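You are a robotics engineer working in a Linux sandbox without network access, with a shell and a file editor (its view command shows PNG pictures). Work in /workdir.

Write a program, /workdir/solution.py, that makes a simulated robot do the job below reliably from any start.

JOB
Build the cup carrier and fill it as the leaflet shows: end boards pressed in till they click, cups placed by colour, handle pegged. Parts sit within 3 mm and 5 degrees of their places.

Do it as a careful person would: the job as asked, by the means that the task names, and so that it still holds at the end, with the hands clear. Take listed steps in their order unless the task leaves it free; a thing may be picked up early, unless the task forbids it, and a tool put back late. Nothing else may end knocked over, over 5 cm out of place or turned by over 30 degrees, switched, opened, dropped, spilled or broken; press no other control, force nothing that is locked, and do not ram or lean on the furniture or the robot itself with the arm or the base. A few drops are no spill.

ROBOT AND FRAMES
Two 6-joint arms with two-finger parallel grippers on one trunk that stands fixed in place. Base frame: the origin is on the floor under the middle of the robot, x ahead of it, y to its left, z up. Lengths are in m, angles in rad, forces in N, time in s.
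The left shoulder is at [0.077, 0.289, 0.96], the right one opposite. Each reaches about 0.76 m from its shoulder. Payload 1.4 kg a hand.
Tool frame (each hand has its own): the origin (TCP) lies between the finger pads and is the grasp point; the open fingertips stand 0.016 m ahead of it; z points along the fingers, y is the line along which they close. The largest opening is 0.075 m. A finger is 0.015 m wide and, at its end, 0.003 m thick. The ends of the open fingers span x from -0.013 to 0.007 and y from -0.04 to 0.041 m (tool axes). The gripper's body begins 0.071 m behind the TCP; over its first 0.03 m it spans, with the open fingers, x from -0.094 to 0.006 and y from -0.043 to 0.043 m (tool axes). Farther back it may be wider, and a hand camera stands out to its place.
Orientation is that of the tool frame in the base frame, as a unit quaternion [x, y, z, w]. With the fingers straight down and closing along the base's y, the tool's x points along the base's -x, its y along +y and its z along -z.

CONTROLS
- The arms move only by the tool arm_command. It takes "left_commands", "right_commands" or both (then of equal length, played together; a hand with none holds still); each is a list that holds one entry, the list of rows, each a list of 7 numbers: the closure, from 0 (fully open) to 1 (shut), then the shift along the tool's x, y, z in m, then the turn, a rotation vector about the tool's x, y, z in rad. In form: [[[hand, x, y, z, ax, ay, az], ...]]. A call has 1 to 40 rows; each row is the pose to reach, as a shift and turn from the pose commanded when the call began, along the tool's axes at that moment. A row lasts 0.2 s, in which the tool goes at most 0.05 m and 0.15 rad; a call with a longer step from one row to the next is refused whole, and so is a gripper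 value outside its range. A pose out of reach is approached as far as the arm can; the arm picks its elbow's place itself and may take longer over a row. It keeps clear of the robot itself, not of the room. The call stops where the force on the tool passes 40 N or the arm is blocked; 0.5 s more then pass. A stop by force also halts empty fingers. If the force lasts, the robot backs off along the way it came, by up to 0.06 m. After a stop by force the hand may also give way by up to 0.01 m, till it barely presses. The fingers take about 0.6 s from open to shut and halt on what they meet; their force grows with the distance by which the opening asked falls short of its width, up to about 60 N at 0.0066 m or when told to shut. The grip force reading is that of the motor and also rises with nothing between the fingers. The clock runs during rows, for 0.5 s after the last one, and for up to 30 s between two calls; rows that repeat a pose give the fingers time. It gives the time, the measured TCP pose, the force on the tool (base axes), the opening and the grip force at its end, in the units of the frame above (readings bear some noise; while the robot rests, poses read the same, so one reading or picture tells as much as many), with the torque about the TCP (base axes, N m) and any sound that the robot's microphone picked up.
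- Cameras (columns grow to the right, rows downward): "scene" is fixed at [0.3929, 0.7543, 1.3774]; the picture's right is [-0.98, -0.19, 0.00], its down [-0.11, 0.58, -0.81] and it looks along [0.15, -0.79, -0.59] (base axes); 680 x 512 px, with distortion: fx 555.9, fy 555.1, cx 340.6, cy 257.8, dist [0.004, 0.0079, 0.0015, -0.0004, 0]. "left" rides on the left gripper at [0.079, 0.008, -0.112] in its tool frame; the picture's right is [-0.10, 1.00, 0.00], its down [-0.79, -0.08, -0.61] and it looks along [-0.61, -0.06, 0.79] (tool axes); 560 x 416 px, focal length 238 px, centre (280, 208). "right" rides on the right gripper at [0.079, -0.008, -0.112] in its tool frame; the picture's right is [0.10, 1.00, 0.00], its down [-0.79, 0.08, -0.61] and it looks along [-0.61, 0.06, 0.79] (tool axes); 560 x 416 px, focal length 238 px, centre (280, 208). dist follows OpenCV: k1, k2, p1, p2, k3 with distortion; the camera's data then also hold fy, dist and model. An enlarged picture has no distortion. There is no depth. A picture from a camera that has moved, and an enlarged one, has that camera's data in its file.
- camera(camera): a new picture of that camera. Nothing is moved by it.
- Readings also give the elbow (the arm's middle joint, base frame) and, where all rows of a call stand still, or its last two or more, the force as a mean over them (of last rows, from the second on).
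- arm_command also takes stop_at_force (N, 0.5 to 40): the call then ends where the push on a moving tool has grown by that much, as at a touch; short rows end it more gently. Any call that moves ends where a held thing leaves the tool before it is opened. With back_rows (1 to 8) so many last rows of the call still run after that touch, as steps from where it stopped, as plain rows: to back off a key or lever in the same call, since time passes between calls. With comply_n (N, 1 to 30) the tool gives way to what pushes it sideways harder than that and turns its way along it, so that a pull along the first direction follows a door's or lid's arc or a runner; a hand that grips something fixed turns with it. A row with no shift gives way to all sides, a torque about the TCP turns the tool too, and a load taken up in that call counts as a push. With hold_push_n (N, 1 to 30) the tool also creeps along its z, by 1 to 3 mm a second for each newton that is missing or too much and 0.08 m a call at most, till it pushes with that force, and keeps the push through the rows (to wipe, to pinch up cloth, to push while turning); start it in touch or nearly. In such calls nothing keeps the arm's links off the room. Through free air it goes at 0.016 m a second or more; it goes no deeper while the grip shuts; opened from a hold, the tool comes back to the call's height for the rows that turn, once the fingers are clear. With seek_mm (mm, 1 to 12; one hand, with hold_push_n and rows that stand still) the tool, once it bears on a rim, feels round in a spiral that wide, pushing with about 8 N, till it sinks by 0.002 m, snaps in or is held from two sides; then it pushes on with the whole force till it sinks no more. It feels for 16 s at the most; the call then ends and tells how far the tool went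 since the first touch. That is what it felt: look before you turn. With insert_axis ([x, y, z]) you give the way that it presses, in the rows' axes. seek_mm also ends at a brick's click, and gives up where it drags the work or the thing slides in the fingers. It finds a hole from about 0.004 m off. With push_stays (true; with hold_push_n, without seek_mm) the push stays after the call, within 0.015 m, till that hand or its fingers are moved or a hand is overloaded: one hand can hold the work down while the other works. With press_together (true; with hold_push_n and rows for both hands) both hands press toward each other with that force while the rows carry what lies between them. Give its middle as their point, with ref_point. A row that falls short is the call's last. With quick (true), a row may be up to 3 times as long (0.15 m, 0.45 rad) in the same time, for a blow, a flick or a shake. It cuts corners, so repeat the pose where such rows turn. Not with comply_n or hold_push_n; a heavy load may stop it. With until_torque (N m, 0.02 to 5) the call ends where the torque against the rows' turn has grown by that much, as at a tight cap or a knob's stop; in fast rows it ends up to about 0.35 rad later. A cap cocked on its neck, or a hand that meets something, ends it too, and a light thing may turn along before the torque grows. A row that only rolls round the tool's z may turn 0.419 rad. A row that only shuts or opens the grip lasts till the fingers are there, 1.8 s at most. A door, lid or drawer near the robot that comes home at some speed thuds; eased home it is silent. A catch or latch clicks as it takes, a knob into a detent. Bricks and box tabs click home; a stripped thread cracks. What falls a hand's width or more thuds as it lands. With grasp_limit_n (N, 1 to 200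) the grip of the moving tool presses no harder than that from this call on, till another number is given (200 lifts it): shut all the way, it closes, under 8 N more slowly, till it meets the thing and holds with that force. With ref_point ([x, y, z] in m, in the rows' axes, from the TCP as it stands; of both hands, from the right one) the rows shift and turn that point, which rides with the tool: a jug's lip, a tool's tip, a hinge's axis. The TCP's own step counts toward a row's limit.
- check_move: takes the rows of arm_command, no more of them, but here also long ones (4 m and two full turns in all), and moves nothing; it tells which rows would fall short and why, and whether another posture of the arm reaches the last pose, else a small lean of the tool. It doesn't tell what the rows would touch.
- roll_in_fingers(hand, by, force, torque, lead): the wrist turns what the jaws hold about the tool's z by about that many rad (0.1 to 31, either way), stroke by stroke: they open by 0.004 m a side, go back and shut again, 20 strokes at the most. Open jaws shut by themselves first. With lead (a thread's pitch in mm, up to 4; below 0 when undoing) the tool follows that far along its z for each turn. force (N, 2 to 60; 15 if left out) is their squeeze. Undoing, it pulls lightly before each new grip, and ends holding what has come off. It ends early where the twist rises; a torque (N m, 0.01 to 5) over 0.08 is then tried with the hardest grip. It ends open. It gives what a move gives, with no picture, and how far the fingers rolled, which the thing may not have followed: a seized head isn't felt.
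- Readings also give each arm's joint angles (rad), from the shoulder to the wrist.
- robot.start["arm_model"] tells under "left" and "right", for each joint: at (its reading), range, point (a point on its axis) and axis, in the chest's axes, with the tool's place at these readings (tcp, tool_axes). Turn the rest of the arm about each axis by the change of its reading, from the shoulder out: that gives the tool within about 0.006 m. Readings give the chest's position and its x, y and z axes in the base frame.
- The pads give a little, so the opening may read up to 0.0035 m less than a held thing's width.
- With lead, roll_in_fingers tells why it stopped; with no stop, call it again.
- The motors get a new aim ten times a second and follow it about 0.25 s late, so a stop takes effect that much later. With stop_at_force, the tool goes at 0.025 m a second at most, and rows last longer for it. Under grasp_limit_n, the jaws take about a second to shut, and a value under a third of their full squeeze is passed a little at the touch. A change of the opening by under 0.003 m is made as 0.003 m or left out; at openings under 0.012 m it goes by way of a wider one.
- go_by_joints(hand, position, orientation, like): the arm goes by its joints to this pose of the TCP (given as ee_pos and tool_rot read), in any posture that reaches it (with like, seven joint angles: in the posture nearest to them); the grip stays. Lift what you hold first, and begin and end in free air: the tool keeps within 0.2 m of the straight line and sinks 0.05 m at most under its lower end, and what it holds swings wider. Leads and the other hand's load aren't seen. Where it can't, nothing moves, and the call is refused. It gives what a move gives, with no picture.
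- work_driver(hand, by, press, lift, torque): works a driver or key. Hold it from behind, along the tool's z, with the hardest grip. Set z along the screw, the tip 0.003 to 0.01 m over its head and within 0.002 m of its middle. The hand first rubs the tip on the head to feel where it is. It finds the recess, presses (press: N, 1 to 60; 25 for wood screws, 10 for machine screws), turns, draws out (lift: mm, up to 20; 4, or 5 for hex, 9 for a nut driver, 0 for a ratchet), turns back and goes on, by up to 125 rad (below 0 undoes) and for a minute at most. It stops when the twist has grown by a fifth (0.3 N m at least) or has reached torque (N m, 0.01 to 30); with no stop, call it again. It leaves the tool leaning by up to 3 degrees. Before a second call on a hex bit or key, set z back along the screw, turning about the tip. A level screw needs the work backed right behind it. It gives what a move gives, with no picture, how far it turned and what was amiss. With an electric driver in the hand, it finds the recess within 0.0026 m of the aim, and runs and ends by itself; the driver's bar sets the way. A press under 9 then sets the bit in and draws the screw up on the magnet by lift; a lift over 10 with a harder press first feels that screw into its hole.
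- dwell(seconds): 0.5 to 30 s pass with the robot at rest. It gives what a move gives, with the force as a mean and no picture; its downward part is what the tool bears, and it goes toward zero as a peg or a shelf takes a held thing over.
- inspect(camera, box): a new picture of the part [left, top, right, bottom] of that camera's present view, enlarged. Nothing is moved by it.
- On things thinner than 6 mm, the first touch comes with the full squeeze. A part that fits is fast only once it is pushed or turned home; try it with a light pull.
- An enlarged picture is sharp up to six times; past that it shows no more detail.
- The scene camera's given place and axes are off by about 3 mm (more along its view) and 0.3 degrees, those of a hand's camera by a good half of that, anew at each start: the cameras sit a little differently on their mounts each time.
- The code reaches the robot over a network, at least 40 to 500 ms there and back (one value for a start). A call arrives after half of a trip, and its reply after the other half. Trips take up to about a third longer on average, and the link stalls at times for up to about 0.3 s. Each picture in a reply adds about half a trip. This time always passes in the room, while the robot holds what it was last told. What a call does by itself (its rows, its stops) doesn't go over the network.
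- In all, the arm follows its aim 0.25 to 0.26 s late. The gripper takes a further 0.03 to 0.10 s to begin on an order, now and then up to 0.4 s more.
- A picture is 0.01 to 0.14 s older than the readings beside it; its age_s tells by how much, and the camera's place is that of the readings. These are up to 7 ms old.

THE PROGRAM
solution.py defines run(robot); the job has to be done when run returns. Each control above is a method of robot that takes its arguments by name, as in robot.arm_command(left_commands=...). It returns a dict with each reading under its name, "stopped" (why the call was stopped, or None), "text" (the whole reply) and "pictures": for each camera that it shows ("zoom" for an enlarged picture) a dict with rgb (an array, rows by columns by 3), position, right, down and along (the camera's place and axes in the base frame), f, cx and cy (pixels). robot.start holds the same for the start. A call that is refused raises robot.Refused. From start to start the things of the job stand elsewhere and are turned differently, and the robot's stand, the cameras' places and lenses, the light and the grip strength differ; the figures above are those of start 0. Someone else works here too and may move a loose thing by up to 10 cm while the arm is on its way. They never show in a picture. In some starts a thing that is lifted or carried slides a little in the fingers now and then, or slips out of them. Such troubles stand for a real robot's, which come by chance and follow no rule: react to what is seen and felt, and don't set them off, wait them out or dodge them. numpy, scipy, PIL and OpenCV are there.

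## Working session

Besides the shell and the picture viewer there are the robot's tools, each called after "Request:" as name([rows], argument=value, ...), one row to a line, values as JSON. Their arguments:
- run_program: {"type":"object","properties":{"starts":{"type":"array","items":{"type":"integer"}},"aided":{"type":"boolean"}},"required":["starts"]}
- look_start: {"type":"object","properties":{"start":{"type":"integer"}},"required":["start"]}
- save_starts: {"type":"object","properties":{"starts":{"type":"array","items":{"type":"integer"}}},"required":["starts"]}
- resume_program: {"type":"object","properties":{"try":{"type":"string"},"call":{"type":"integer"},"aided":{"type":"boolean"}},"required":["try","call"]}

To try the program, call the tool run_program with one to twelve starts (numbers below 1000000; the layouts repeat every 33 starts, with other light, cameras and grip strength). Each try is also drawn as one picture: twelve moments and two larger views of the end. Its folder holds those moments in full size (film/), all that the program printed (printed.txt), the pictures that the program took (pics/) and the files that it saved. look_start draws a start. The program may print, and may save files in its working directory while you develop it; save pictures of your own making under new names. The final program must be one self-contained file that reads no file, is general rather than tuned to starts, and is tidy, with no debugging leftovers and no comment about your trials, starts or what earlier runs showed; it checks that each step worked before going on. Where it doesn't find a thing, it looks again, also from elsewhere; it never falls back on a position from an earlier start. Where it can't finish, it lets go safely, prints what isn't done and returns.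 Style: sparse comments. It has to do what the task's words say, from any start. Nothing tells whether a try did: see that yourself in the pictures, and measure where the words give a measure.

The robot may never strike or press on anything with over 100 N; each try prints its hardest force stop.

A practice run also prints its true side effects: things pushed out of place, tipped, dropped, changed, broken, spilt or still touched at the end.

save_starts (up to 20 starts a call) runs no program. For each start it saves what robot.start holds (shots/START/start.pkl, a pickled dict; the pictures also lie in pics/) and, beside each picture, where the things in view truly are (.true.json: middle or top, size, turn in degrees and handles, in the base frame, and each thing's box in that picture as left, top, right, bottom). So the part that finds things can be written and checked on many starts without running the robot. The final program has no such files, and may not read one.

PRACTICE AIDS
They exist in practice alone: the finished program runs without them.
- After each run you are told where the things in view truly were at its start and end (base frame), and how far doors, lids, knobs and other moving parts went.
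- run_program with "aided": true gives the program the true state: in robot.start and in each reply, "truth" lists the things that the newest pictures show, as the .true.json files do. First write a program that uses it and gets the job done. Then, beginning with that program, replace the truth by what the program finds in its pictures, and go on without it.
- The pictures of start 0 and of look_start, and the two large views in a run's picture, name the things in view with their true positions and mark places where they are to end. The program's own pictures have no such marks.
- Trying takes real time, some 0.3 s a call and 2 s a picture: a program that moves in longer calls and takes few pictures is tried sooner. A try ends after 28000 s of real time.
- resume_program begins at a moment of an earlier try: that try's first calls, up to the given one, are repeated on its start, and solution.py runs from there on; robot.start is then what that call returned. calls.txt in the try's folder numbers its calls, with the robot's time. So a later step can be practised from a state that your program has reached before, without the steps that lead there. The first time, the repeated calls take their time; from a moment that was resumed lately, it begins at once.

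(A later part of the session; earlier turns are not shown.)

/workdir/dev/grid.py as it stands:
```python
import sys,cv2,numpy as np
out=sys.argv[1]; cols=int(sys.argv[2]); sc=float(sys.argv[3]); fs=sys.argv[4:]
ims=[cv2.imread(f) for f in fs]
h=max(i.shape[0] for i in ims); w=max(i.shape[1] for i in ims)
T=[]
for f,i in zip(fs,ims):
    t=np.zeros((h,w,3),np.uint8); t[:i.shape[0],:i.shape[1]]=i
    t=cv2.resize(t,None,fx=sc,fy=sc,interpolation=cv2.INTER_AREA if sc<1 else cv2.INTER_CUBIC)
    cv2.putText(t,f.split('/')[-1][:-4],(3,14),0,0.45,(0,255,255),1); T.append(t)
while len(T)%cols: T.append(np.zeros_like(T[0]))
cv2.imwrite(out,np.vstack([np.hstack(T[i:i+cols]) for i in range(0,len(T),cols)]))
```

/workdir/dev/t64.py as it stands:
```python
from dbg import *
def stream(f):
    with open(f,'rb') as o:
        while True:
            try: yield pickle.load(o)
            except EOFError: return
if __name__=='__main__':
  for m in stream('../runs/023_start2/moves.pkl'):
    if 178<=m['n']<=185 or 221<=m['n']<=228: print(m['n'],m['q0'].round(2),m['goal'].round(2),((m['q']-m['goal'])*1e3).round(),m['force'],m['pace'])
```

Request:
run_program(starts=[129,110,111,112,113,114,115,116,117,118,119,121], aided=true)

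```text
start 129: the program ran to its end; ended at 1776 s after 899 calls; force stops 0; side effects: none; picture: runs/040_start129/film.png
truly, at the start (base frame, m): carrier base middle [0.486, 0.013, 0.737], turned -13.0 degrees; long slat middle [0.491, 0.253, 0.761], turned -32.0 degrees; long slat middle [0.472, 0.222, 0.761], turned -32.0 degrees; long slat middle [0.453, 0.192, 0.761], turned -32.0 degrees; cross slat middle [0.53, 0.314, 0.757], turned -122.0 degrees; cross slat middle [0.511, 0.283, 0.757], turned -122.0 degrees; tall tea cup middle [0.359, -0.141, 0.766], turned 34.0 degrees; tall tea cup middle [0.485, -0.298, 0.766], turned 173.0 degrees; tall tea cup middle [0.393, -0.229, 0.766], turned 116.0 degrees; tall tea cup middle [0.593, -0.171, 0.766], turned -91.0 degrees; tall tea cup middle [0.484, -0.165, 0.766], turned 8.0 degrees; tall tea cup middle [0.57, -0.292, 0.766], turned 11.0 degrees; handle bar middle [0.691, -0.319, 0.738], turned -74.0 degrees; handle peg middle [0.527, -0.377, 0.737], turned 114.0 degrees; handle peg middle [0.567, -0.384, 0.737], turned 104.0 degrees; end board middle [0.568, 0.375, 0.805], turned -122.0 degrees
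truly, at the end (base frame, m): carrier base middle [0.443, 0.008, 0.737], turned -73.0 degrees; long slat middle [0.443, 0.007, 0.761], turned -73.0 degrees; long slat middle [0.384, -0.011, 0.761], turned -73.0 degrees; long slat middle [0.503, 0.025, 0.761], turned -73.0 degrees; cross slat middle [0.452, -0.022, 0.765], turned -73.0 degrees; cross slat middle [0.434, 0.037, 0.765], turned -73.0 degrees; tall tea cup middle [0.491, -0.042, 0.78], turned 78.0 degrees; tall tea cup middle [0.396, 0.059, 0.78], turned -111.0 degrees; tall tea cup middle [0.414, 0.0, 0.78], turned -168.0 degrees; tall tea cup middle [0.474, 0.017, 0.78], turned -44.0 degrees; tall tea cup middle [0.433, -0.06, 0.78], turned 143.0 degrees; tall tea cup middle [0.455, 0.076, 0.78], turned 40.0 degrees; handle bar middle [0.443, 0.008, 0.857], turned -73.0 degrees; handle peg middle [0.474, -0.094, 0.866], turned 175.0 degrees; handle peg middle [0.548, -0.387, 0.737], turned 96.0 degrees; end board middle [0.471, -0.081, 0.806], turned 107.0 degrees
giving up: the peg lies badly, time and again
not put in: peg

start 110: the program ran to its end; ended at 1494 s after 853 calls; force stops 0; side effects: none; picture: runs/040_start110/film.png
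truly, at the start (base frame, m): carrier base middle [0.517, -0.059, 0.737], turned 180.0 degrees; long slat middle [0.533, 0.206, 0.761], turned -29.0 degrees; long slat middle [0.515, 0.175, 0.761], turned -29.0 degrees; long slat middle [0.498, 0.143, 0.761], turned -29.0 degrees; cross slat middle [0.568, 0.269, 0.757], turned -119.0 degrees; cross slat middle [0.55, 0.238, 0.757], turned -119.0 degrees; tall tea cup middle [0.286, -0.206, 0.766], turned -104.0 degrees; tall tea cup middle [0.467, -0.351, 0.766], turned -34.0 degrees; tall tea cup middle [0.336, -0.304, 0.766], turned 147.0 degrees; tall tea cup middle [0.529, -0.202, 0.766], turned -158.0 degrees; tall tea cup middle [0.437, -0.193, 0.766], turned 138.0 degrees; tall tea cup middle [0.558, -0.312, 0.766], turned 140.0 degrees; handle bar middle [0.644, -0.288, 0.738], turned -82.0 degrees; handle peg middle [0.45, -0.294, 0.737], turned 93.0 degrees; handle peg middle [0.562, -0.394, 0.737], turned -142.0 degrees; end board middle [0.602, 0.332, 0.805], turned -119.0 degrees
truly, at the end (base frame, m): carrier base middle [0.392, 0.002, 0.737], turned 105.0 degrees; long slat middle [0.391, 0.002, 0.761], turned -75.0 degrees; long slat middle [0.331, -0.014, 0.761], turned -75.0 degrees; long slat middle [0.451, 0.017, 0.761], turned -75.0 degrees; cross slat middle [0.399, -0.028, 0.765], turned -75.0 degrees; cross slat middle [0.383, 0.032, 0.765], turned -75.0 degrees; tall tea cup middle [0.437, -0.049, 0.78], turned -28.0 degrees; tall tea cup middle [0.346, 0.055, 0.78], turned 41.0 degrees; tall tea cup middle [0.362, -0.005, 0.78], turned -119.0 degrees; tall tea cup middle [0.422, 0.01, 0.78], turned -115.0 degrees; tall tea cup middle [0.406, 0.068, 0.78], turned 78.0 degrees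; tall tea cup middle [0.376, -0.065, 0.78], turned -87.0 degrees; handle bar middle [0.392, 0.002, 0.857], turned 104.0 degrees; handle peg middle [0.365, 0.106, 0.866], turned 148.0 degrees; handle peg middle [0.418, -0.102, 0.866], turned -176.0 degrees; end board middle [0.368, 0.092, 0.806], turned -75.0 degrees
the cross slat slid in the fingers
the carrier is built, filled and pegged

start 111: the program ran to its end; ended at 1732 s after 888 calls; force stops 0; side effects: none; picture: runs/040_start111/film.png
truly, at the start (base frame, m): carrier base middle [0.421, -0.002, 0.737], turned 97.0 degrees; long slat middle [0.424, 0.287, 0.761], turned 7.0 degrees; long slat middle [0.428, 0.251, 0.761], turned 7.0 degrees; long slat middle [0.432, 0.215, 0.761], turned 7.0 degrees; cross slat middle [0.415, 0.358, 0.757], turned -83.0 degrees; cross slat middle [0.419, 0.323, 0.757], turned -83.0 degrees; tall tea cup middle [0.273, -0.196, 0.766], turned 102.0 degrees; tall tea cup middle [0.376, -0.262, 0.766], turned -148.0 degrees; tall tea cup middle [0.251, -0.276, 0.766], turned 5.0 degrees; tall tea cup middle [0.503, -0.203, 0.766], turned -6.0 degrees; tall tea cup middle [0.392, -0.179, 0.766], turned -83.0 degrees; tall tea cup middle [0.559, -0.311, 0.766], turned -34.0 degrees; handle bar middle [0.561, 0.037, 0.738], turned 84.0 degrees; handle peg middle [0.439, -0.369, 0.737], turned -45.0 degrees; handle peg middle [0.342, -0.395, 0.761], turned 107.0 degrees; end board middle [0.406, 0.43, 0.805], turned -83.0 degrees
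truly, at the end (base frame, m): carrier base middle [0.421, 0.0, 0.737], turned 97.0 degrees; long slat middle [0.36, -0.007, 0.761], turned -83.0 degrees; long slat middle [0.483, 0.008, 0.761], turned -83.0 degrees; long slat middle [0.421, 0.0, 0.761], turned -83.0 degrees; cross slat middle [0.424, -0.031, 0.765], turned -83.0 degrees; cross slat middle [0.417, 0.031, 0.765], turned -83.0 degrees; tall tea cup middle [0.46, -0.056, 0.78], turned 116.0 degrees; tall tea cup middle [0.383, 0.059, 0.78], turned -96.0 degrees; tall tea cup middle [0.453, 0.005, 0.78], turned 0.0 degrees; tall tea cup middle [0.391, -0.002, 0.78], turned 61.0 degrees; tall tea cup middle [0.444, 0.066, 0.78], turned 29.0 degrees; tall tea cup middle [0.397, -0.064, 0.78], turned 81.0 degrees; handle bar middle [0.421, 0.001, 0.857], turned 97.0 degrees; handle peg middle [0.408, 0.108, 0.866], turned 164.0 degrees; handle peg middle [0.434, -0.105, 0.866], turned -139.0 degrees; end board middle [0.41, 0.093, 0.806], turned 97.0 degrees
the long slat slipped out of the left hand
the cross slat slid in the fingers
the cross slat slipped out of the left hand
the blue cup slid in the fingers
the right arm was stopped: joint 4 at its end (1 is at the shoulder)
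the carrier is built, filled and pegged

start 112: the program ran to its end; ended at 1509 s after 814 calls; force stops 0; side effects: none; picture: runs/040_start112/film.png
truly, at the start (base frame, m): carrier base middle [0.463, 0.048, 0.737], turned -35.0 degrees; long slat middle [0.476, 0.286, 0.761], turned -3.0 degrees; long slat middle [0.474, 0.25, 0.761], turned -3.0 degrees; long slat middle [0.472, 0.214, 0.761], turned -3.0 degrees; cross slat middle [0.48, 0.358, 0.757], turned -93.0 degrees; cross slat middle [0.478, 0.322, 0.757], turned -93.0 degrees; tall tea cup middle [0.411, -0.141, 0.766], turned -10.0 degrees; tall tea cup middle [0.461, -0.233, 0.766], turned 46.0 degrees; tall tea cup middle [0.364, -0.269, 0.766], turned 67.0 degrees; tall tea cup middle [0.557, -0.158, 0.766], turned -4.0 degrees; tall tea cup middle [0.49, -0.152, 0.766], turned 2.0 degrees; tall tea cup middle [0.663, -0.252, 0.766], turned -87.0 degrees; handle bar middle [0.66, 0.006, 0.738], turned -91.0 degrees; handle peg middle [0.538, -0.426, 0.737], turned 167.0 degrees; handle peg middle [0.624, -0.202, 0.737], turned -91.0 degrees; end board middle [0.485, 0.43, 0.805], turned -93.0 degrees
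truly, at the end (base frame, m): carrier base middle [0.408, 0.03, 0.737], turned -94.0 degrees; long slat middle [0.408, 0.03, 0.761], turned -94.0 degrees; long slat middle [0.346, 0.034, 0.761], turned -94.0 degrees; long slat middle [0.47, 0.026, 0.761], turned -94.0 degrees; cross slat middle [0.406, -0.001, 0.765], turned -94.0 degrees; cross slat middle [0.41, 0.061, 0.765], turned -94.0 degrees; tall tea cup middle [0.435, -0.033, 0.78], turned 89.0 degrees; tall tea cup middle [0.381, 0.094, 0.78], turned 102.0 degrees; tall tea cup middle [0.44, 0.029, 0.78], turned 111.0 degrees; tall tea cup middle [0.377, 0.031, 0.78], turned 50.0 degrees; tall tea cup middle [0.374, -0.029, 0.78], turned 87.0 degrees; tall tea cup middle [0.445, 0.089, 0.78], turned 13.0 degrees; handle bar middle [0.408, 0.029, 0.857], turned -94.0 degrees; handle peg middle [0.415, 0.136, 0.866], turned -13.0 degrees; handle peg middle [0.401, -0.077, 0.866], turned -170.0 degrees; end board middle [0.414, 0.123, 0.806], turned 86.0 degrees
the carrier is built, filled and pegged

start 113: the program ran to its end; ended at 1985 s after 984 calls; force stops 0; side effects: none; picture: runs/040_start113/film.png
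truly, at the start (base frame, m): carrier base middle [0.365, 0.032, 0.737], turned -45.0 degrees; long slat middle [0.336, 0.288, 0.761], turned 3.0 degrees; long slat middle [0.338, 0.252, 0.761], turned 3.0 degrees; long slat middle [0.339, 0.216, 0.761], turned 3.0 degrees; cross slat middle [0.332, 0.36, 0.757], turned -87.0 degrees; cross slat middle [0.334, 0.324, 0.757], turned -87.0 degrees; tall tea cup middle [0.317, -0.166, 0.766], turned -15.0 degrees; tall tea cup middle [0.33, -0.239, 0.766], turned -92.0 degrees; tall tea cup middle [0.238, -0.181, 0.766], turned 62.0 degrees; tall tea cup middle [0.465, -0.147, 0.766], turned 2.0 degrees; tall tea cup middle [0.395, -0.157, 0.766], turned -13.0 degrees; tall tea cup middle [0.471, -0.237, 0.766], turned 4.0 degrees; handle bar middle [0.623, -0.246, 0.738], turned 68.0 degrees; handle peg middle [0.297, -0.383, 0.737], turned -13.0 degrees; end board middle [0.329, 0.432, 0.805], turned -87.0 degrees; end board middle [0.331, 0.396, 0.805], turned -87.0 degrees
truly, at the end (base frame, m): carrier base middle [0.438, 0.085, 0.737], turned -121.0 degrees; long slat middle [0.385, 0.117, 0.761], turned -121.0 degrees; long slat middle [0.438, 0.085, 0.761], turned -121.0 degrees; long slat middle [0.492, 0.053, 0.761], turned -121.0 degrees; cross slat middle [0.454, 0.112, 0.765], turned 59.0 degrees; cross slat middle [0.423, 0.058, 0.765], turned -121.0 degrees; tall tea cup middle [0.434, 0.016, 0.78], turned -17.0 degrees; tall tea cup middle [0.445, 0.154, 0.78], turned -2.0 degrees; tall tea cup middle [0.411, 0.102, 0.78], turned 164.0 degrees; tall tea cup middle [0.465, 0.068, 0.78], turned 64.0 degrees; tall tea cup middle [0.498, 0.123, 0.78], turned 52.0 degrees; tall tea cup middle [0.38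, 0.049, 0.78], turned 72.0 degrees; handle bar middle [0.438, 0.084, 0.857], turned 59.0 degrees; handle peg middle [0.382, -0.007, 0.866], turned 160.0 degrees; handle peg middle [0.493, 0.177, 0.866], turned 115.0 degrees; end board middle [0.486, 0.165, 0.806], turned 59.0 degrees
the blue cup is not where it was
the white cup slipped out of the right hand
the left arm was stopped: the arm can't take that pose from this posture
the carrier is built, filled and pegged

start 114: the program ran to its end; ended at 1749 s after 840 calls; force stops 0; side effects: none; picture: runs/040_start114/film.png
truly, at the start (base frame, m): carrier base middle [0.598, -0.062, 0.737], turned -6.0 degrees; long slat middle [0.431, 0.289, 0.761], turned -4.0 degrees; long slat middle [0.428, 0.253, 0.761], turned -4.0 degrees; long slat middle [0.426, 0.217, 0.761], turned -4.0 degrees; cross slat middle [0.435, 0.361, 0.757], turned -94.0 degrees; cross slat middle [0.433, 0.325, 0.757], turned -94.0 degrees; tall tea cup middle [0.369, -0.203, 0.766], turned -72.0 degrees; tall tea cup middle [0.484, -0.299, 0.766], turned 1.0 degrees; tall tea cup middle [0.351, -0.333, 0.766], turned 116.0 degrees; tall tea cup middle [0.61, -0.212, 0.766], turned 2.0 degrees; tall tea cup middle [0.448, -0.224, 0.766], turned -20.0 degrees; tall tea cup middle [0.567, -0.285, 0.766], turned -10.0 degrees; handle bar middle [0.751, -0.356, 0.738], turned 36.0 degrees; handle peg middle [0.427, -0.35, 0.737], turned -101.0 degrees; handle peg middle [0.591, -0.421, 0.737], turned -47.0 degrees; end board middle [0.44, 0.433, 0.805], turned -94.0 degrees
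truly, at the end (base frame, m): carrier base middle [0.404, 0.002, 0.737], turned -97.0 degrees; long slat middle [0.404, 0.002, 0.761], turned -97.0 degrees; long slat middle [0.465, -0.006, 0.761], turned -97.0 degrees; long slat middle [0.342, 0.009, 0.761], turned -97.0 degrees; cross slat middle [0.4, -0.029, 0.765], turned -97.0 degrees; cross slat middle [0.407, 0.033, 0.765], turned -97.0 degrees; tall tea cup middle [0.427, -0.062, 0.78], turned 26.0 degrees; tall tea cup middle [0.38, 0.067, 0.78], turned 82.0 degrees; tall tea cup middle [0.374, 0.006, 0.78], turned -177.0 degrees; tall tea cup middle [0.436, -0.002, 0.78], turned 25.0 degrees; tall tea cup middle [0.443, 0.06, 0.78], turned 79.0 degrees; tall tea cup middle [0.366, -0.054, 0.78], turned 72.0 degrees; handle bar middle [0.404, 0.001, 0.857], turned 83.0 degrees; handle peg middle [0.417, 0.107, 0.866], turned 44.0 degrees; handle peg middle [0.39, -0.106, 0.866], turned 158.0 degrees; end board middle [0.415, 0.094, 0.806], turned -97.0 degrees
the carrier is built, filled and pegged

start 115: the program ran to its end; ended at 1786 s after 1006 calls; force stops 0; side effects: none; picture: runs/040_start115/film.png
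truly, at the start (base frame, m): carrier base middle [0.468, -0.023, 0.737], turned 38.0 degrees; long slat middle [0.541, 0.246, 0.761], turned -26.0 degrees; long slat middle [0.525, 0.213, 0.761], turned -26.0 degrees; long slat middle [0.51, 0.181, 0.761], turned -26.0 degrees; cross slat middle [0.573, 0.31, 0.757], turned -116.0 degrees; cross slat middle [0.557, 0.278, 0.757], turned -116.0 degrees; tall tea cup middle [0.349, -0.199, 0.766], turned 83.0 degrees; tall tea cup middle [0.5, -0.35, 0.766], turned 6.0 degrees; tall tea cup middle [0.421, -0.276, 0.766], turned 17.0 degrees; tall tea cup middle [0.685, -0.069, 0.766], turned -170.0 degrees; tall tea cup middle [0.517, -0.214, 0.766], turned 6.0 degrees; tall tea cup middle [0.6, -0.263, 0.766], turned 42.0 degrees; handle bar middle [0.675, -0.261, 0.738], turned -83.0 degrees; handle peg middle [0.396, -0.433, 0.761], turned -33.0 degrees; handle peg middle [0.555, -0.41, 0.737], turned 2.0 degrees; end board middle [0.604, 0.375, 0.805], turned -116.0 degrees
truly, at the end (base frame, m): carrier base middle [0.412, 0.006, 0.737], turned 97.0 degrees; long slat middle [0.473, 0.014, 0.761], turned -83.0 degrees; long slat middle [0.412, 0.006, 0.761], turned -83.0 degrees; long slat middle [0.35, -0.001, 0.761], turned 97.0 degrees; cross slat middle [0.415, -0.024, 0.765], turned -83.0 degrees; cross slat middle [0.408, 0.037, 0.765], turned -83.0 degrees; tall tea cup middle [0.449, -0.051, 0.78], turned 146.0 degrees; tall tea cup middle [0.374, 0.064, 0.78], turned 87.0 degrees; tall tea cup middle [0.38, 0.002, 0.78], turned 102.0 degrees; tall tea cup middle [0.444, 0.01, 0.78], turned -103.0 degrees; tall tea cup middle [0.389, -0.058, 0.78], turned 43.0 degrees; tall tea cup middle [0.436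, 0.071, 0.78], turned 155.0 degrees; handle bar middle [0.412, 0.005, 0.857], turned 96.0 degrees; handle peg middle [0.423, -0.101, 0.866], turned 81.0 degrees; handle peg middle [0.399, 0.112, 0.866], turned 177.0 degrees; end board middle [0.423, -0.086, 0.806], turned -83.0 degrees
the handle bar slipped out of the right hand
the carrier is built, filled and pegged

start 116: the program ran to its end; ended at 1711 s after 840 calls; force stops 0; side effects: none; picture: runs/040_start116/film.png
truly, at the start (base frame, m): carrier base middle [0.464, -0.009, 0.737], turned 162.0 degrees; long slat middle [0.398, 0.274, 0.761], turned -22.0 degrees; long slat middle [0.385, 0.241, 0.761], turned -22.0 degrees; long slat middle [0.372, 0.207, 0.761], turned -22.0 degrees; cross slat middle [0.424, 0.341, 0.757], turned -112.0 degrees; cross slat middle [0.411, 0.308, 0.757], turned -112.0 degrees; tall tea cup middle [0.346, -0.175, 0.766], turned 151.0 degrees; tall tea cup middle [0.375, -0.305, 0.766], turned -76.0 degrees; tall tea cup middle [0.267, -0.345, 0.766], turned 53.0 degrees; tall tea cup middle [0.626, -0.171, 0.766], turned -1.0 degrees; tall tea cup middle [0.462, -0.219, 0.766], turned 23.0 degrees; tall tea cup middle [0.561, -0.369, 0.766], turned -109.0 degrees; handle bar middle [0.656, -0.384, 0.738], turned -93.0 degrees; handle peg middle [0.356, -0.47, 0.737], turned 51.0 degrees; handle peg middle [0.453, -0.467, 0.737], turned 142.0 degrees; end board middle [0.451, 0.408, 0.805], turned -112.0 degrees
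truly, at the end (base frame, m): carrier base middle [0.376, 0.014, 0.737], turned 102.0 degrees; long slat middle [0.376, 0.014, 0.761], turned -79.0 degrees; long slat middle [0.315, 0.002, 0.761], turned -79.0 degrees; long slat middle [0.436, 0.027, 0.761], turned -79.0 degrees; cross slat middle [0.381, -0.016, 0.765], turned -78.0 degrees; cross slat middle [0.369, 0.044, 0.765], turned -78.0 degrees; tall tea cup middle [0.419, -0.039, 0.78], turned -135.0 degrees; tall tea cup middle [0.333, 0.071, 0.78], turned -6.0 degrees; tall tea cup middle [0.346, 0.009, 0.78], turned -161.0 degrees; tall tea cup middle [0.407, 0.021, 0.78], turned 40.0 degrees; tall tea cup middle [0.358, -0.053, 0.78], turned 107.0 degrees; tall tea cup middle [0.393, 0.082, 0.78], turned 19.0 degrees; handle bar middle [0.376, 0.012, 0.857], turned -78.0 degrees; handle peg middle [0.397, -0.092, 0.866], turned -169.0 degrees; handle peg middle [0.355, 0.117, 0.866], turned -2.0 degrees; end board middle [0.357, 0.105, 0.806], turned 102.0 degrees
the carrier is built, filled and pegged

start 117: the program ran to its end; ended at 2054 s after 991 calls; force stops 0; side effects: none; picture: runs/040_start117/film.png
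truly, at the start (base frame, m): carrier base middle [0.424, 0.07, 0.737], turned -71.0 degrees; long slat middle [0.376, 0.337, 0.761], turned 15.0 degrees; long slat middle [0.385, 0.303, 0.761], turned 15.0 degrees; long slat middle [0.395, 0.268, 0.761], turned 15.0 degrees; cross slat middle [0.357, 0.407, 0.757], turned -75.0 degrees; cross slat middle [0.367, 0.372, 0.757], turned -75.0 degrees; tall tea cup middle [0.302, -0.178, 0.766], turned -51.0 degrees; tall tea cup middle [0.399, -0.261, 0.766], turned 74.0 degrees; tall tea cup middle [0.299, -0.274, 0.766], turned -177.0 degrees; tall tea cup middle [0.535, -0.172, 0.766], turned 26.0 degrees; tall tea cup middle [0.45, -0.146, 0.766], turned 74.0 degrees; tall tea cup middle [0.546, -0.264, 0.766], turned 179.0 degrees; handle bar middle [0.599, -0.099, 0.738], turned 87.0 degrees; handle peg middle [0.337, -0.377, 0.737], turned 132.0 degrees; handle peg middle [0.533, -0.365, 0.737], turned 41.0 degrees; end board middle [0.339, 0.476, 0.805], turned -75.0 degrees
truly, at the end (base frame, m): carrier base middle [0.427, -0.005, 0.737], turned -68.0 degrees; long slat middle [0.369, -0.029, 0.761], turned -68.0 degrees; long slat middle [0.427, -0.005, 0.761], turned -68.0 degrees; long slat middle [0.484, 0.018, 0.761], turned -68.0 degrees; cross slat middle [0.438, -0.034, 0.765], turned -68.0 degrees; cross slat middle [0.415, 0.024, 0.765], turned -68.0 degrees; tall tea cup middle [0.375, 0.04, 0.78], turned -147.0 degrees; tall tea cup middle [0.479, -0.051, 0.78], turned 54.0 degrees; tall tea cup middle [0.455, 0.007, 0.78], turned 131.0 degrees; tall tea cup middle [0.398, -0.017, 0.78], turned -45.0 degrees; tall tea cup middle [0.431, 0.063, 0.78], turned -23.0 degrees; tall tea cup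 middle [0.422, -0.075, 0.78], turned 157.0 degrees; handle bar middle [0.427, -0.007, 0.857], turned 112.0 degrees; handle peg middle [0.467, -0.105, 0.866], turned 167.0 degrees; handle peg middle [0.386, 0.093, 0.866], turned 33.0 degrees; end board middle [0.392, 0.081, 0.806], turned 112.0 degrees
the long slat slipped out of the left hand
the carrier is built, filled and pegged

start 118: the program ran to its end; ended at 1657 s after 908 calls; force stops 0; side effects: none; picture: runs/040_start118/film.png
truly, at the start (base frame, m): carrier base middle [0.494, 0.006, 0.737], turned 5.0 degrees; long slat middle [0.503, 0.303, 0.761], turned 19.0 degrees; long slat middle [0.515, 0.269, 0.761], turned 19.0 degrees; long slat middle [0.527, 0.236, 0.761], turned 19.0 degrees; cross slat middle [0.479, 0.371, 0.757], turned -71.0 degrees; cross slat middle [0.491, 0.337, 0.757], turned -71.0 degrees; tall tea cup middle [0.359, -0.134, 0.766], turned -131.0 degrees; tall tea cup middle [0.43, -0.258, 0.766], turned -174.0 degrees; tall tea cup middle [0.368, -0.326, 0.766], turned 177.0 degrees; tall tea cup middle [0.617, -0.127, 0.766], turned -111.0 degrees; tall tea cup middle [0.504, -0.187, 0.766], turned 82.0 degrees; tall tea cup middle [0.602, -0.295, 0.766], turned -168.0 degrees; handle bar middle [0.67, 0.045, 0.738], turned -78.0 degrees; handle peg middle [0.387, -0.397, 0.737], turned 80.0 degrees; handle peg middle [0.459, -0.442, 0.737], turned 74.0 degrees; end board middle [0.455, 0.439, 0.805], turned -71.0 degrees
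truly, at the end (base frame, m): carrier base middle [0.408, 0.045, 0.737], turned -86.0 degrees; long slat middle [0.47, 0.049, 0.761], turned -86.0 degrees; long slat middle [0.346, 0.04, 0.761], turned -86.0 degrees; long slat middle [0.408, 0.045, 0.761], turned -86.0 degrees; cross slat middle [0.41, 0.014, 0.765], turned -86.0 degrees; cross slat middle [0.406, 0.075, 0.765], turned -86.0 degrees; tall tea cup middle [0.374, 0.105, 0.78], turned -99.0 degrees; tall tea cup middle [0.443, -0.014, 0.78], turned -112.0 degrees; tall tea cup middle [0.379, 0.042, 0.78], turned -105.0 degrees; tall tea cup middle [0.44, 0.046, 0.78], turned -79.0 degrees; tall tea cup middle [0.382, -0.02, 0.78], turned 160.0 degrees; tall tea cup middle [0.435, 0.108, 0.78], turned -64.0 degrees; handle bar middle [0.408, 0.045, 0.857], turned 94.0 degrees; handle peg middle [0.415, -0.062, 0.866], turned -177.0 degrees; handle peg middle [0.402, 0.151, 0.866], turned 32.0 degrees; end board middle [0.402, 0.137, 0.806], turned -86.0 degrees
the carrier is built, filled and pegged

start 119: the program ran to its end; ended at 1434 s after 828 calls; force stops 0; side effects: none; picture: runs/040_start119/film.png
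truly, at the start (base frame, m): carrier base middle [0.387, 0.017, 0.737], turned 140.0 degrees; long slat middle [0.549, 0.283, 0.761], turned -2.0 degrees; long slat middle [0.548, 0.247, 0.761], turned -2.0 degrees; long slat middle [0.547, 0.211, 0.761], turned -2.0 degrees; cross slat middle [0.552, 0.355, 0.757], turned -92.0 degrees; cross slat middle [0.55, 0.319, 0.757], turned -92.0 degrees; tall tea cup middle [0.308, -0.162, 0.766], turned 8.0 degrees; tall tea cup middle [0.475, -0.233, 0.766], turned -4.0 degrees; tall tea cup middle [0.361, -0.256, 0.766], turned -64.0 degrees; tall tea cup middle [0.593, -0.161, 0.766], turned 4.0 degrees; tall tea cup middle [0.486, -0.16, 0.766], turned 8.0 degrees; tall tea cup middle [0.615, -0.243, 0.766], turned 123.0 degrees; handle bar middle [0.604, 0.054, 0.738], turned -107.0 degrees; handle peg middle [0.441, -0.283, 0.737], turned -123.0 degrees; handle peg middle [0.326, -0.367, 0.737], turned -119.0 degrees; end board middle [0.554, 0.427, 0.805], turned -92.0 degrees
truly, at the end (base frame, m): carrier base middle [0.388, 0.003, 0.737], turned 82.0 degrees; long slat middle [0.388, 0.003, 0.761], turned -98.0 degrees; long slat middle [0.45, -0.005, 0.761], turned -98.0 degrees; long slat middle [0.327, 0.012, 0.761], turned -98.0 degrees; cross slat middle [0.384, -0.027, 0.765], turned -98.0 degrees; cross slat middle [0.392, 0.034, 0.765], turned -98.0 degrees; tall tea cup middle [0.41, -0.061, 0.78], turned 91.0 degrees; tall tea cup middle [0.367, 0.069, 0.78], turned 33.0 degrees; tall tea cup middle [0.358, 0.008, 0.78], turned -11.0 degrees; tall tea cup middle [0.42, -0.001, 0.78], turned 27.0 degrees; tall tea cup middle [0.349, -0.054, 0.78], turned 31.0 degrees; tall tea cup middle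 [0.428, 0.059, 0.78], turned -138.0 degrees; handle bar middle [0.387, 0.004, 0.857], turned -98.0 degrees; handle peg middle [0.402, 0.11, 0.866], turned 12.0 degrees; handle peg middle [0.372, -0.102, 0.866], turned 166.0 degrees; end board middle [0.375, -0.089, 0.806], turned -98.0 degrees
the carrier is built, filled and pegged

start 121: the program ran to its end; ended at 1665 s after 940 calls; force stops 0; side effects: none; picture: runs/040_start121/film.png
truly, at the start (base frame, m): carrier base middle [0.44, 0.031, 0.737], turned -74.0 degrees; long slat middle [0.451, 0.301, 0.761], turned 13.0 degrees; long slat middle [0.459, 0.266, 0.761], turned 13.0 degrees; long slat middle [0.467, 0.231, 0.761], turned 13.0 degrees; cross slat middle [0.435, 0.371, 0.757], turned -77.0 degrees; cross slat middle [0.443, 0.336, 0.757], turned -77.0 degrees; tall tea cup middle [0.396, -0.233, 0.766], turned 111.0 degrees; tall tea cup middle [0.482, -0.24, 0.766], turned -21.0 degrees; tall tea cup middle [0.367, -0.346, 0.766], turned 45.0 degrees; tall tea cup middle [0.582, -0.207, 0.766], turned -29.0 degrees; tall tea cup middle [0.501, -0.143, 0.766], turned 2.0 degrees; tall tea cup middle [0.691, -0.256, 0.766], turned 115.0 degrees; handle bar middle [0.64, 0.063, 0.738], turned -96.0 degrees; handle peg middle [0.434, -0.425, 0.737], turned 62.0 degrees; handle peg middle [0.552, -0.383, 0.737], turned 178.0 degrees; end board middle [0.418, 0.441, 0.805], turned -77.0 degrees
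truly, at the end (base frame, m): carrier base middle [0.424, 0.017, 0.737], turned -102.0 degrees; long slat middle [0.364, 0.03, 0.761], turned -102.0 degrees; long slat middle [0.485, 0.003, 0.761], turned -103.0 degrees; long slat middle [0.424, 0.017, 0.761], turned -103.0 degrees; cross slat middle [0.418, -0.014, 0.765], turned -102.0 degrees; cross slat middle [0.431, 0.047, 0.765], turned -102.0 degrees; tall tea cup middle [0.442, -0.049, 0.78], turned 159.0 degrees; tall tea cup middle [0.408, 0.084, 0.78], turned -140.0 degrees; tall tea cup middle [0.396, 0.024, 0.78], turned 112.0 degrees; tall tea cup middle [0.454, 0.012, 0.78], turned -11.0 degrees; tall tea cup middle [0.381, -0.037, 0.78], turned 174.0 degrees; tall tea cup middle [0.468, 0.07, 0.78], turned -151.0 degrees; handle bar middle [0.425, 0.018, 0.857], turned -103.0 degrees; handle peg middle [0.402, -0.086, 0.866], turned 168.0 degrees; handle peg middle [0.448, 0.122, 0.866], turned -26.0 degrees; end board middle [0.444, 0.108, 0.806], turned -103.0 degrees
the green cup slipped out of the right hand
the blue cup slipped out of the right hand
the carrier is built, filled and pegged
```

```bash
cd /workdir/dev; python t74.py 040; grep -h " along " ../runs/040_start*/log.txt | awk '{print $4,$5,$6,$7,$8}' | sort | awk '{printf "%s; ", $0}' | sed 's/  */ /g; s/rack //g' | cut -c1-1500; echo; python t114.py | grep ^040; awk '/SITS peg/{f=1} f' ../runs/040_start129/log.txt | grep -v -E "travel|watch|checkpoint" | cut -c1-170 | tail -75
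```

```text
040_start110 g1.3/1.5 g1.0/1.6 w1.2/1.0 w0.8/0.8 b1.7/1.2 b1.3/0.7 bar0.7/0.1 peg0.9/0.2t1 peg0.4/0.6t1
040_start111 g1.9/1.3 g0.9/1.0 w1.6/0.8 w1.7/1.8 b0.7/1.4 b1.2/1.3 bar0.8/1.0 peg1.6/1.3t1 peg1.1/1.3t2
040_start112 g0.9/1.8 g0.1/0.9 w1.5/1.4 w1.0/0.5 b1.3/1.4 b2.2/1.3 bar1.0/0.8 peg0.8/0.9t1 peg0.3/0.4t1
040_start113 g0.8/0.8 g1.6/1.7 w1.3/0.8 w1.2/0.7 b1.5/1.0 b1.4/1.1 bar1.1/0.9 peg1.5/1.0 peg0.1/0.5t4
040_start114 g1.5/1.5 g0.4/1.3 w1.1/0.7 w1.5/0.9 b1.1/0.5 b2.0/1.6 bar0.9/1.4 peg1.1/1.7 peg1.8/1.4
040_start115 g1.1/1.1 g0.5/0.9 w1.1/1.2 w1.5/1.0 b1.1/1.0 b1.1/0.5 bar1.3/0.7 peg2.0/1.3t1 peg0.5/0.4t4
040_start116 g1.4/1.2 g2.4/1.9 w1.4/0.7 w1.2/0.9 b0.3/0.8 b1.0/1.2 bar2.2/1.7 peg1.3/1.7 peg2.2/1.7t1
040_start117 g0.7/0.6 g0.3/0.6 w0.7/0.5 w0.2/0.6 b1.5/2.0 b1.1/1.2 bar1.9/1.6 peg0.7/1.5t1 peg1.2/1.5t2
040_start118 g1.3/1.6 g1.1/1.1 w2.0/1.7 w1.3/0.9 b0.9/1.2 b0.7/1.1 bar0.4/0.4 peg0.4/0.2 peg1.3/1.2t2
040_start119 g1.4/0.9 g1.0/1.1 w0.7/0.8 w1.2/0.8 b0.2/0.4 b1.5/1.0 bar1.3/1.0 peg1.2/1.3t1 peg1.5/0.9
040_start121 g1.5/1.9 g0.8/0.8 w2.1/1.5 w1.9/1.8 b0.3/0.7 b0.8/0.7 bar1.4/1.6 peg1.9/1.9t1 peg1.2/1.3t1
040_start129 g0.7/1.1 g1.5/0.5 w1.7/0.8 w1.2/1.1 b1.5/1.3 b0.4/0.9 bar0.6/0.8 peg1.0/1.0
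peg block [0.83 0. ]; [0.47 0.47] ; [0.48 0.4 ] ; [0.53 0.22] ; [0.55 0.29] ; [0.59 0.31] ; [0.59 0.32] ; [0.59 0.36] ; [0.6 0.34] ; [0.61 0.23] ; [0.61 0.32] ; [0.61 0.35] ; [0.61 0.38] ; [0.61 0.38] ; [0.62 0.37] ; [0.62 0.47] ; [0.63 0.33] ; [0.63 0.36] ; [0.64 0. ] ; [0.64 0.39] ; [0.64 0.4 ] ; [0.65 0.38] ; [0.65 0.4 ] ; [0.65 0.47] ; [0.65 0.5 ] ; [0.65 0.55] ; [0.66 0.46] ; [0.66 0.47] ; [0.66 0.49] ; [0.66 0.55] ; [0.66 0.56] ; [0.67 0.39] ; [0.67 0.4 ] ; [0.67 0.4 ] ; [0.67 0.42] ; [0.67 0.47] ; [0.67 0.6 ] ; [0.68 0.4 ] ; [0.68 0.41] ; [0.68 0.43] ; [0.68 0.44] ; [0.68 0.5 ] ; [0.69 0.33] ; [0.69 0.39] ; [0.69 0.4 ] ; [0.69 0.44] ; [0.69 0.46] ; [0.69 0.46] ; [0.69 0.49] ; [0.69 0.5 ] ; [0.7 0.32] ; [0.7 0.33] ; [0.7 0.45] ; [0.7 0.46] ; [0.7 0.51] ; [0.7 0.57] ; [0.71 0.32] ; [0.71 0.42] ; [0.71 0.46] ; [0.71 0.48] ; [0.72 0. ] ; [0.72 0.3 ] ; [0.72 0.34] ; [0.72 0.41] ; [0.73 0.41] ; [0.73 0.46] ; [0.73 0.56] ; [0.74 0.35] ; [0.74 0.44] ; [0.74 0.46] ; [0.74 0.51] ; [0.74 0.65] ; [0.75 0.37] ; [0.75 0.5 ] ; [0.76 0.41] ; [0.76 0.42] ; [0.76 0.52] ; [0.77 0.39] ; [0.77 0.51] ; [0.77 0.53] ; [0.77 0.54] ; [0.78 0.36] ; [0.78 0.44] ; [0.78 0.5 ] ; [0.79 0.49] ; [0.8 0.79] ; 

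832 1513s      seen [-0.   0.3 -0.1  0.4 -0.5 -0.4] [1.8 0.7 2.5] [-0.2  0.5 -1.6 -0.  -1.   0. ]
837 1518s look [4.0, 4.0] [0.82, 0.83] 11 [ 0.3 -0.6 -0.3  0.1 -0.2  0.1] [ 0.1  0.1 -0.5 -0.2  0.1  0.1] [1.22, 1.22, 1.24] 0.83 [0.83, 0.82]
837 1518s      seen [ 0.1  0.3 -0.4  0.7 -0.6 -0. ] [-2.6 -1.  -1.2] [0. 0. 0. 0. 0. 0.]
837 1518s SITS peg 0.0007960182065746211
837 1518s SALVAGE peg inf None
837 1518s nudge 0 0.035 29.5 right
837 1518s nudge 0 0.07 9.2 right
837 1518s nudge 180 0.035 8.8 right
837 1518s nudge 180 0.07 9.4 right
840 1538s look [4.0] [0.79] 4 [-2.   1.8  2.   0.3 -0.2  0.1] [1.16, 1.18, 1.19] 0.8 [0.8]
845 1547s again peg 1 0.6 [ 0.5376 -0.3988  0.7368]
847 1554s again peg 2 0.74 [ 0.5378 -0.3978  0.7368]
847 1554s SALVAGE peg inf None
847 1554s nudge 0 0.035 31.3 right
847 1554s nudge 0 0.07 30.1 right
847 1554s nudge 180 0.035 12.3 right
847 1554s nudge 180 0.07 6.7 right
850 1575s look [4.0] [0.83] 2 [ 0.9 -0.2 -0.9 -0.   0.   0.1] [1.23, 1.26, 1.25] 0.86 [0.86]
855 1585s again peg 1 0.57 [ 0.5368 -0.3991  0.7368]
857 1592s again peg 2 0.75 [ 0.537  -0.3984  0.7368]
857 1592s SALVAGE peg inf None
857 1592s nudge 0 0.07 30.6 right
857 1592s nudge 180 0.035 29.3 right
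857 1592s nudge 180 0.07 6.9 right
860 1615s look [4.0] [0.84] 3 [ 1.  -0.2 -0.8  0.1 -0.1  0.1] [1.26, 1.26, 1.24] 0.83 [0.83]
865 1625s again peg 1 0.58 [ 0.5358 -0.3999  0.7368]
867 1632s again peg 2 0.74 [ 0.5372 -0.3985  0.7368]
867 1632s SALVAGE peg inf None
867 1632s nudge 0 0.035 31.2 right
867 1632s nudge 0 0.07 30.5 right
867 1632s nudge 180 0.035 29.5 right
867 1632s nudge 180 0.07 6.9 right
870 1654s look [4.0] [0.84] 3 [ 0.7  0.3 -0.6  0.  -0.   0.1] [1.27, 1.27, 1.27] 0.87 [0.87]
875 1665s again peg 1 0.58 [ 0.558  -0.398   0.7368]
877 1671s again peg 2 0.73 [ 0.5359 -0.3981  0.7368]
877 1671s SALVAGE peg inf None
877 1671s nudge 180 0.035 29.1 right
877 1671s nudge 180 0.07 6.8 right
880 1694s look [4.0] [0.84] 4 [ 0.9 -0.4 -2.4 -0.4  0.2  0.1] [1.26, 1.25, 1.24] 0.85 [0.85]
885 1705s again peg 1 0.51 [ 0.5348 -0.4008  0.7368]
887 1711s again peg 2 0.71 [ 0.5364 -0.3987  0.7368]
887 1711s SALVAGE peg inf None
887 1711s nudge 0 0.035 31.3 right
887 1711s nudge 0 0.07 30.7 right
887 1711s nudge 180 0.035 29.7 right
887 1711s nudge 180 0.07 7.0 right
890 1734s look [4.0] [0.84] 3 [ 0.8  0.5 -0.8 -0.   0.   0.1] [1.26, 1.27, 1.26] 0.85 [0.85]
895 1744s again peg 1 0.6 [ 0.536  -0.3984  0.7368]
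897 1750s again peg 2 0.75 [ 0.5359 -0.3972  0.7368]
897 1750s SALVAGE peg inf None
897 1750s nudge 0 0.035 31.3 right
897 1750s nudge 0 0.07 31.0 right
897 1750s nudge 180 0.035 28.9 right
897 1750s nudge 180 0.07 6.7 right
897 1750s Traceback (most recent call last):
  File "solution.py", line 2865, in run
    job.work()
    ~~~~~~~~^^
  File "solution.py", line 2806, in work
    if self.proceed():
       ~~~~~~~~~~~~^^
  File "solution.py", line 2793, in proceed
    self.advance(parts)
    ~~~~~~~~~~~~^^^^^^^
  File "solution.py", line 2744, in advance
    return self.fetch(picks)
           ~~~~~~~~~~^^^^^^^
  File "solution.py", line 2710, in fetch
    self.count(f'the {part.name} lies badly')
    ~~~~~~~~~~^^^^^^^^^^^^^^^^^^^^^^^^^^^^^^^
  File "solution.py", line 2603, in count
    raise Failed(f'{trouble}, time and again')
<run_path>.Failed: the peg lies badly, time and again

899 1776s end 2551 442
```

```bash
cd /workdir/dev; R=../runs/040_start129; grep -E "peg" $R/log.txt | grep -v nudge | head -24 | cut -c1-170; python grid.py v/a.png 3 1.1 $R/look0840.jpg $R/look0845.jpg $R/look0847.jpg $R/look0850.jpg $R/look0855.jpg $R/look0860.jpg
```

```text
32 25s peg block 0.86 [ 0.5611 -0.4232  0.745 ]
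32 25s peg 0.83 [ 0.5215 -0.3847  0.7368]
32 25s peg 0.83 [ 0.5608 -0.3907  0.7368]
740 1360s PLAN peg right False 16.1 [-11.4   4.3   0.5  80.9  46.7  46.7] 0.006532145811334074 0.02160519746013201 [-0.0678  0.7503  1.7411  0.281   1.5943  0.0284]
760 1397s PLAN peg right True 7.5 [-10.    0.   24.7   0.  122.    0. ] 0.020599146769574306 0.005947865958426141 [ 0.1983  0.5603  1.6442  0.5992  0.5685 -1.3277]
796 1462s SITS peg 0.018155706555774028
837 1518s SITS peg 0.0007960182065746211
837 1518s SALVAGE peg inf None
845 1547s again peg 1 0.6 [ 0.5376 -0.3988  0.7368]
847 1554s again peg 2 0.74 [ 0.5378 -0.3978  0.7368]
847 1554s SALVAGE peg inf None
855 1585s again peg 1 0.57 [ 0.5368 -0.3991  0.7368]
857 1592s again peg 2 0.75 [ 0.537  -0.3984  0.7368]
857 1592s SALVAGE peg inf None
865 1625s again peg 1 0.58 [ 0.5358 -0.3999  0.7368]
867 1632s again peg 2 0.74 [ 0.5372 -0.3985  0.7368]
867 1632s SALVAGE peg inf None
875 1665s again peg 1 0.58 [ 0.558  -0.398   0.7368]
877 1671s again peg 2 0.73 [ 0.5359 -0.3981  0.7368]
877 1671s SALVAGE peg inf None
885 1705s again peg 1 0.51 [ 0.5348 -0.4008  0.7368]
887 1711s again peg 2 0.71 [ 0.5364 -0.3987  0.7368]
887 1711s SALVAGE peg inf None
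895 1744s again peg 1 0.6 [ 0.536  -0.3984  0.7368]
```

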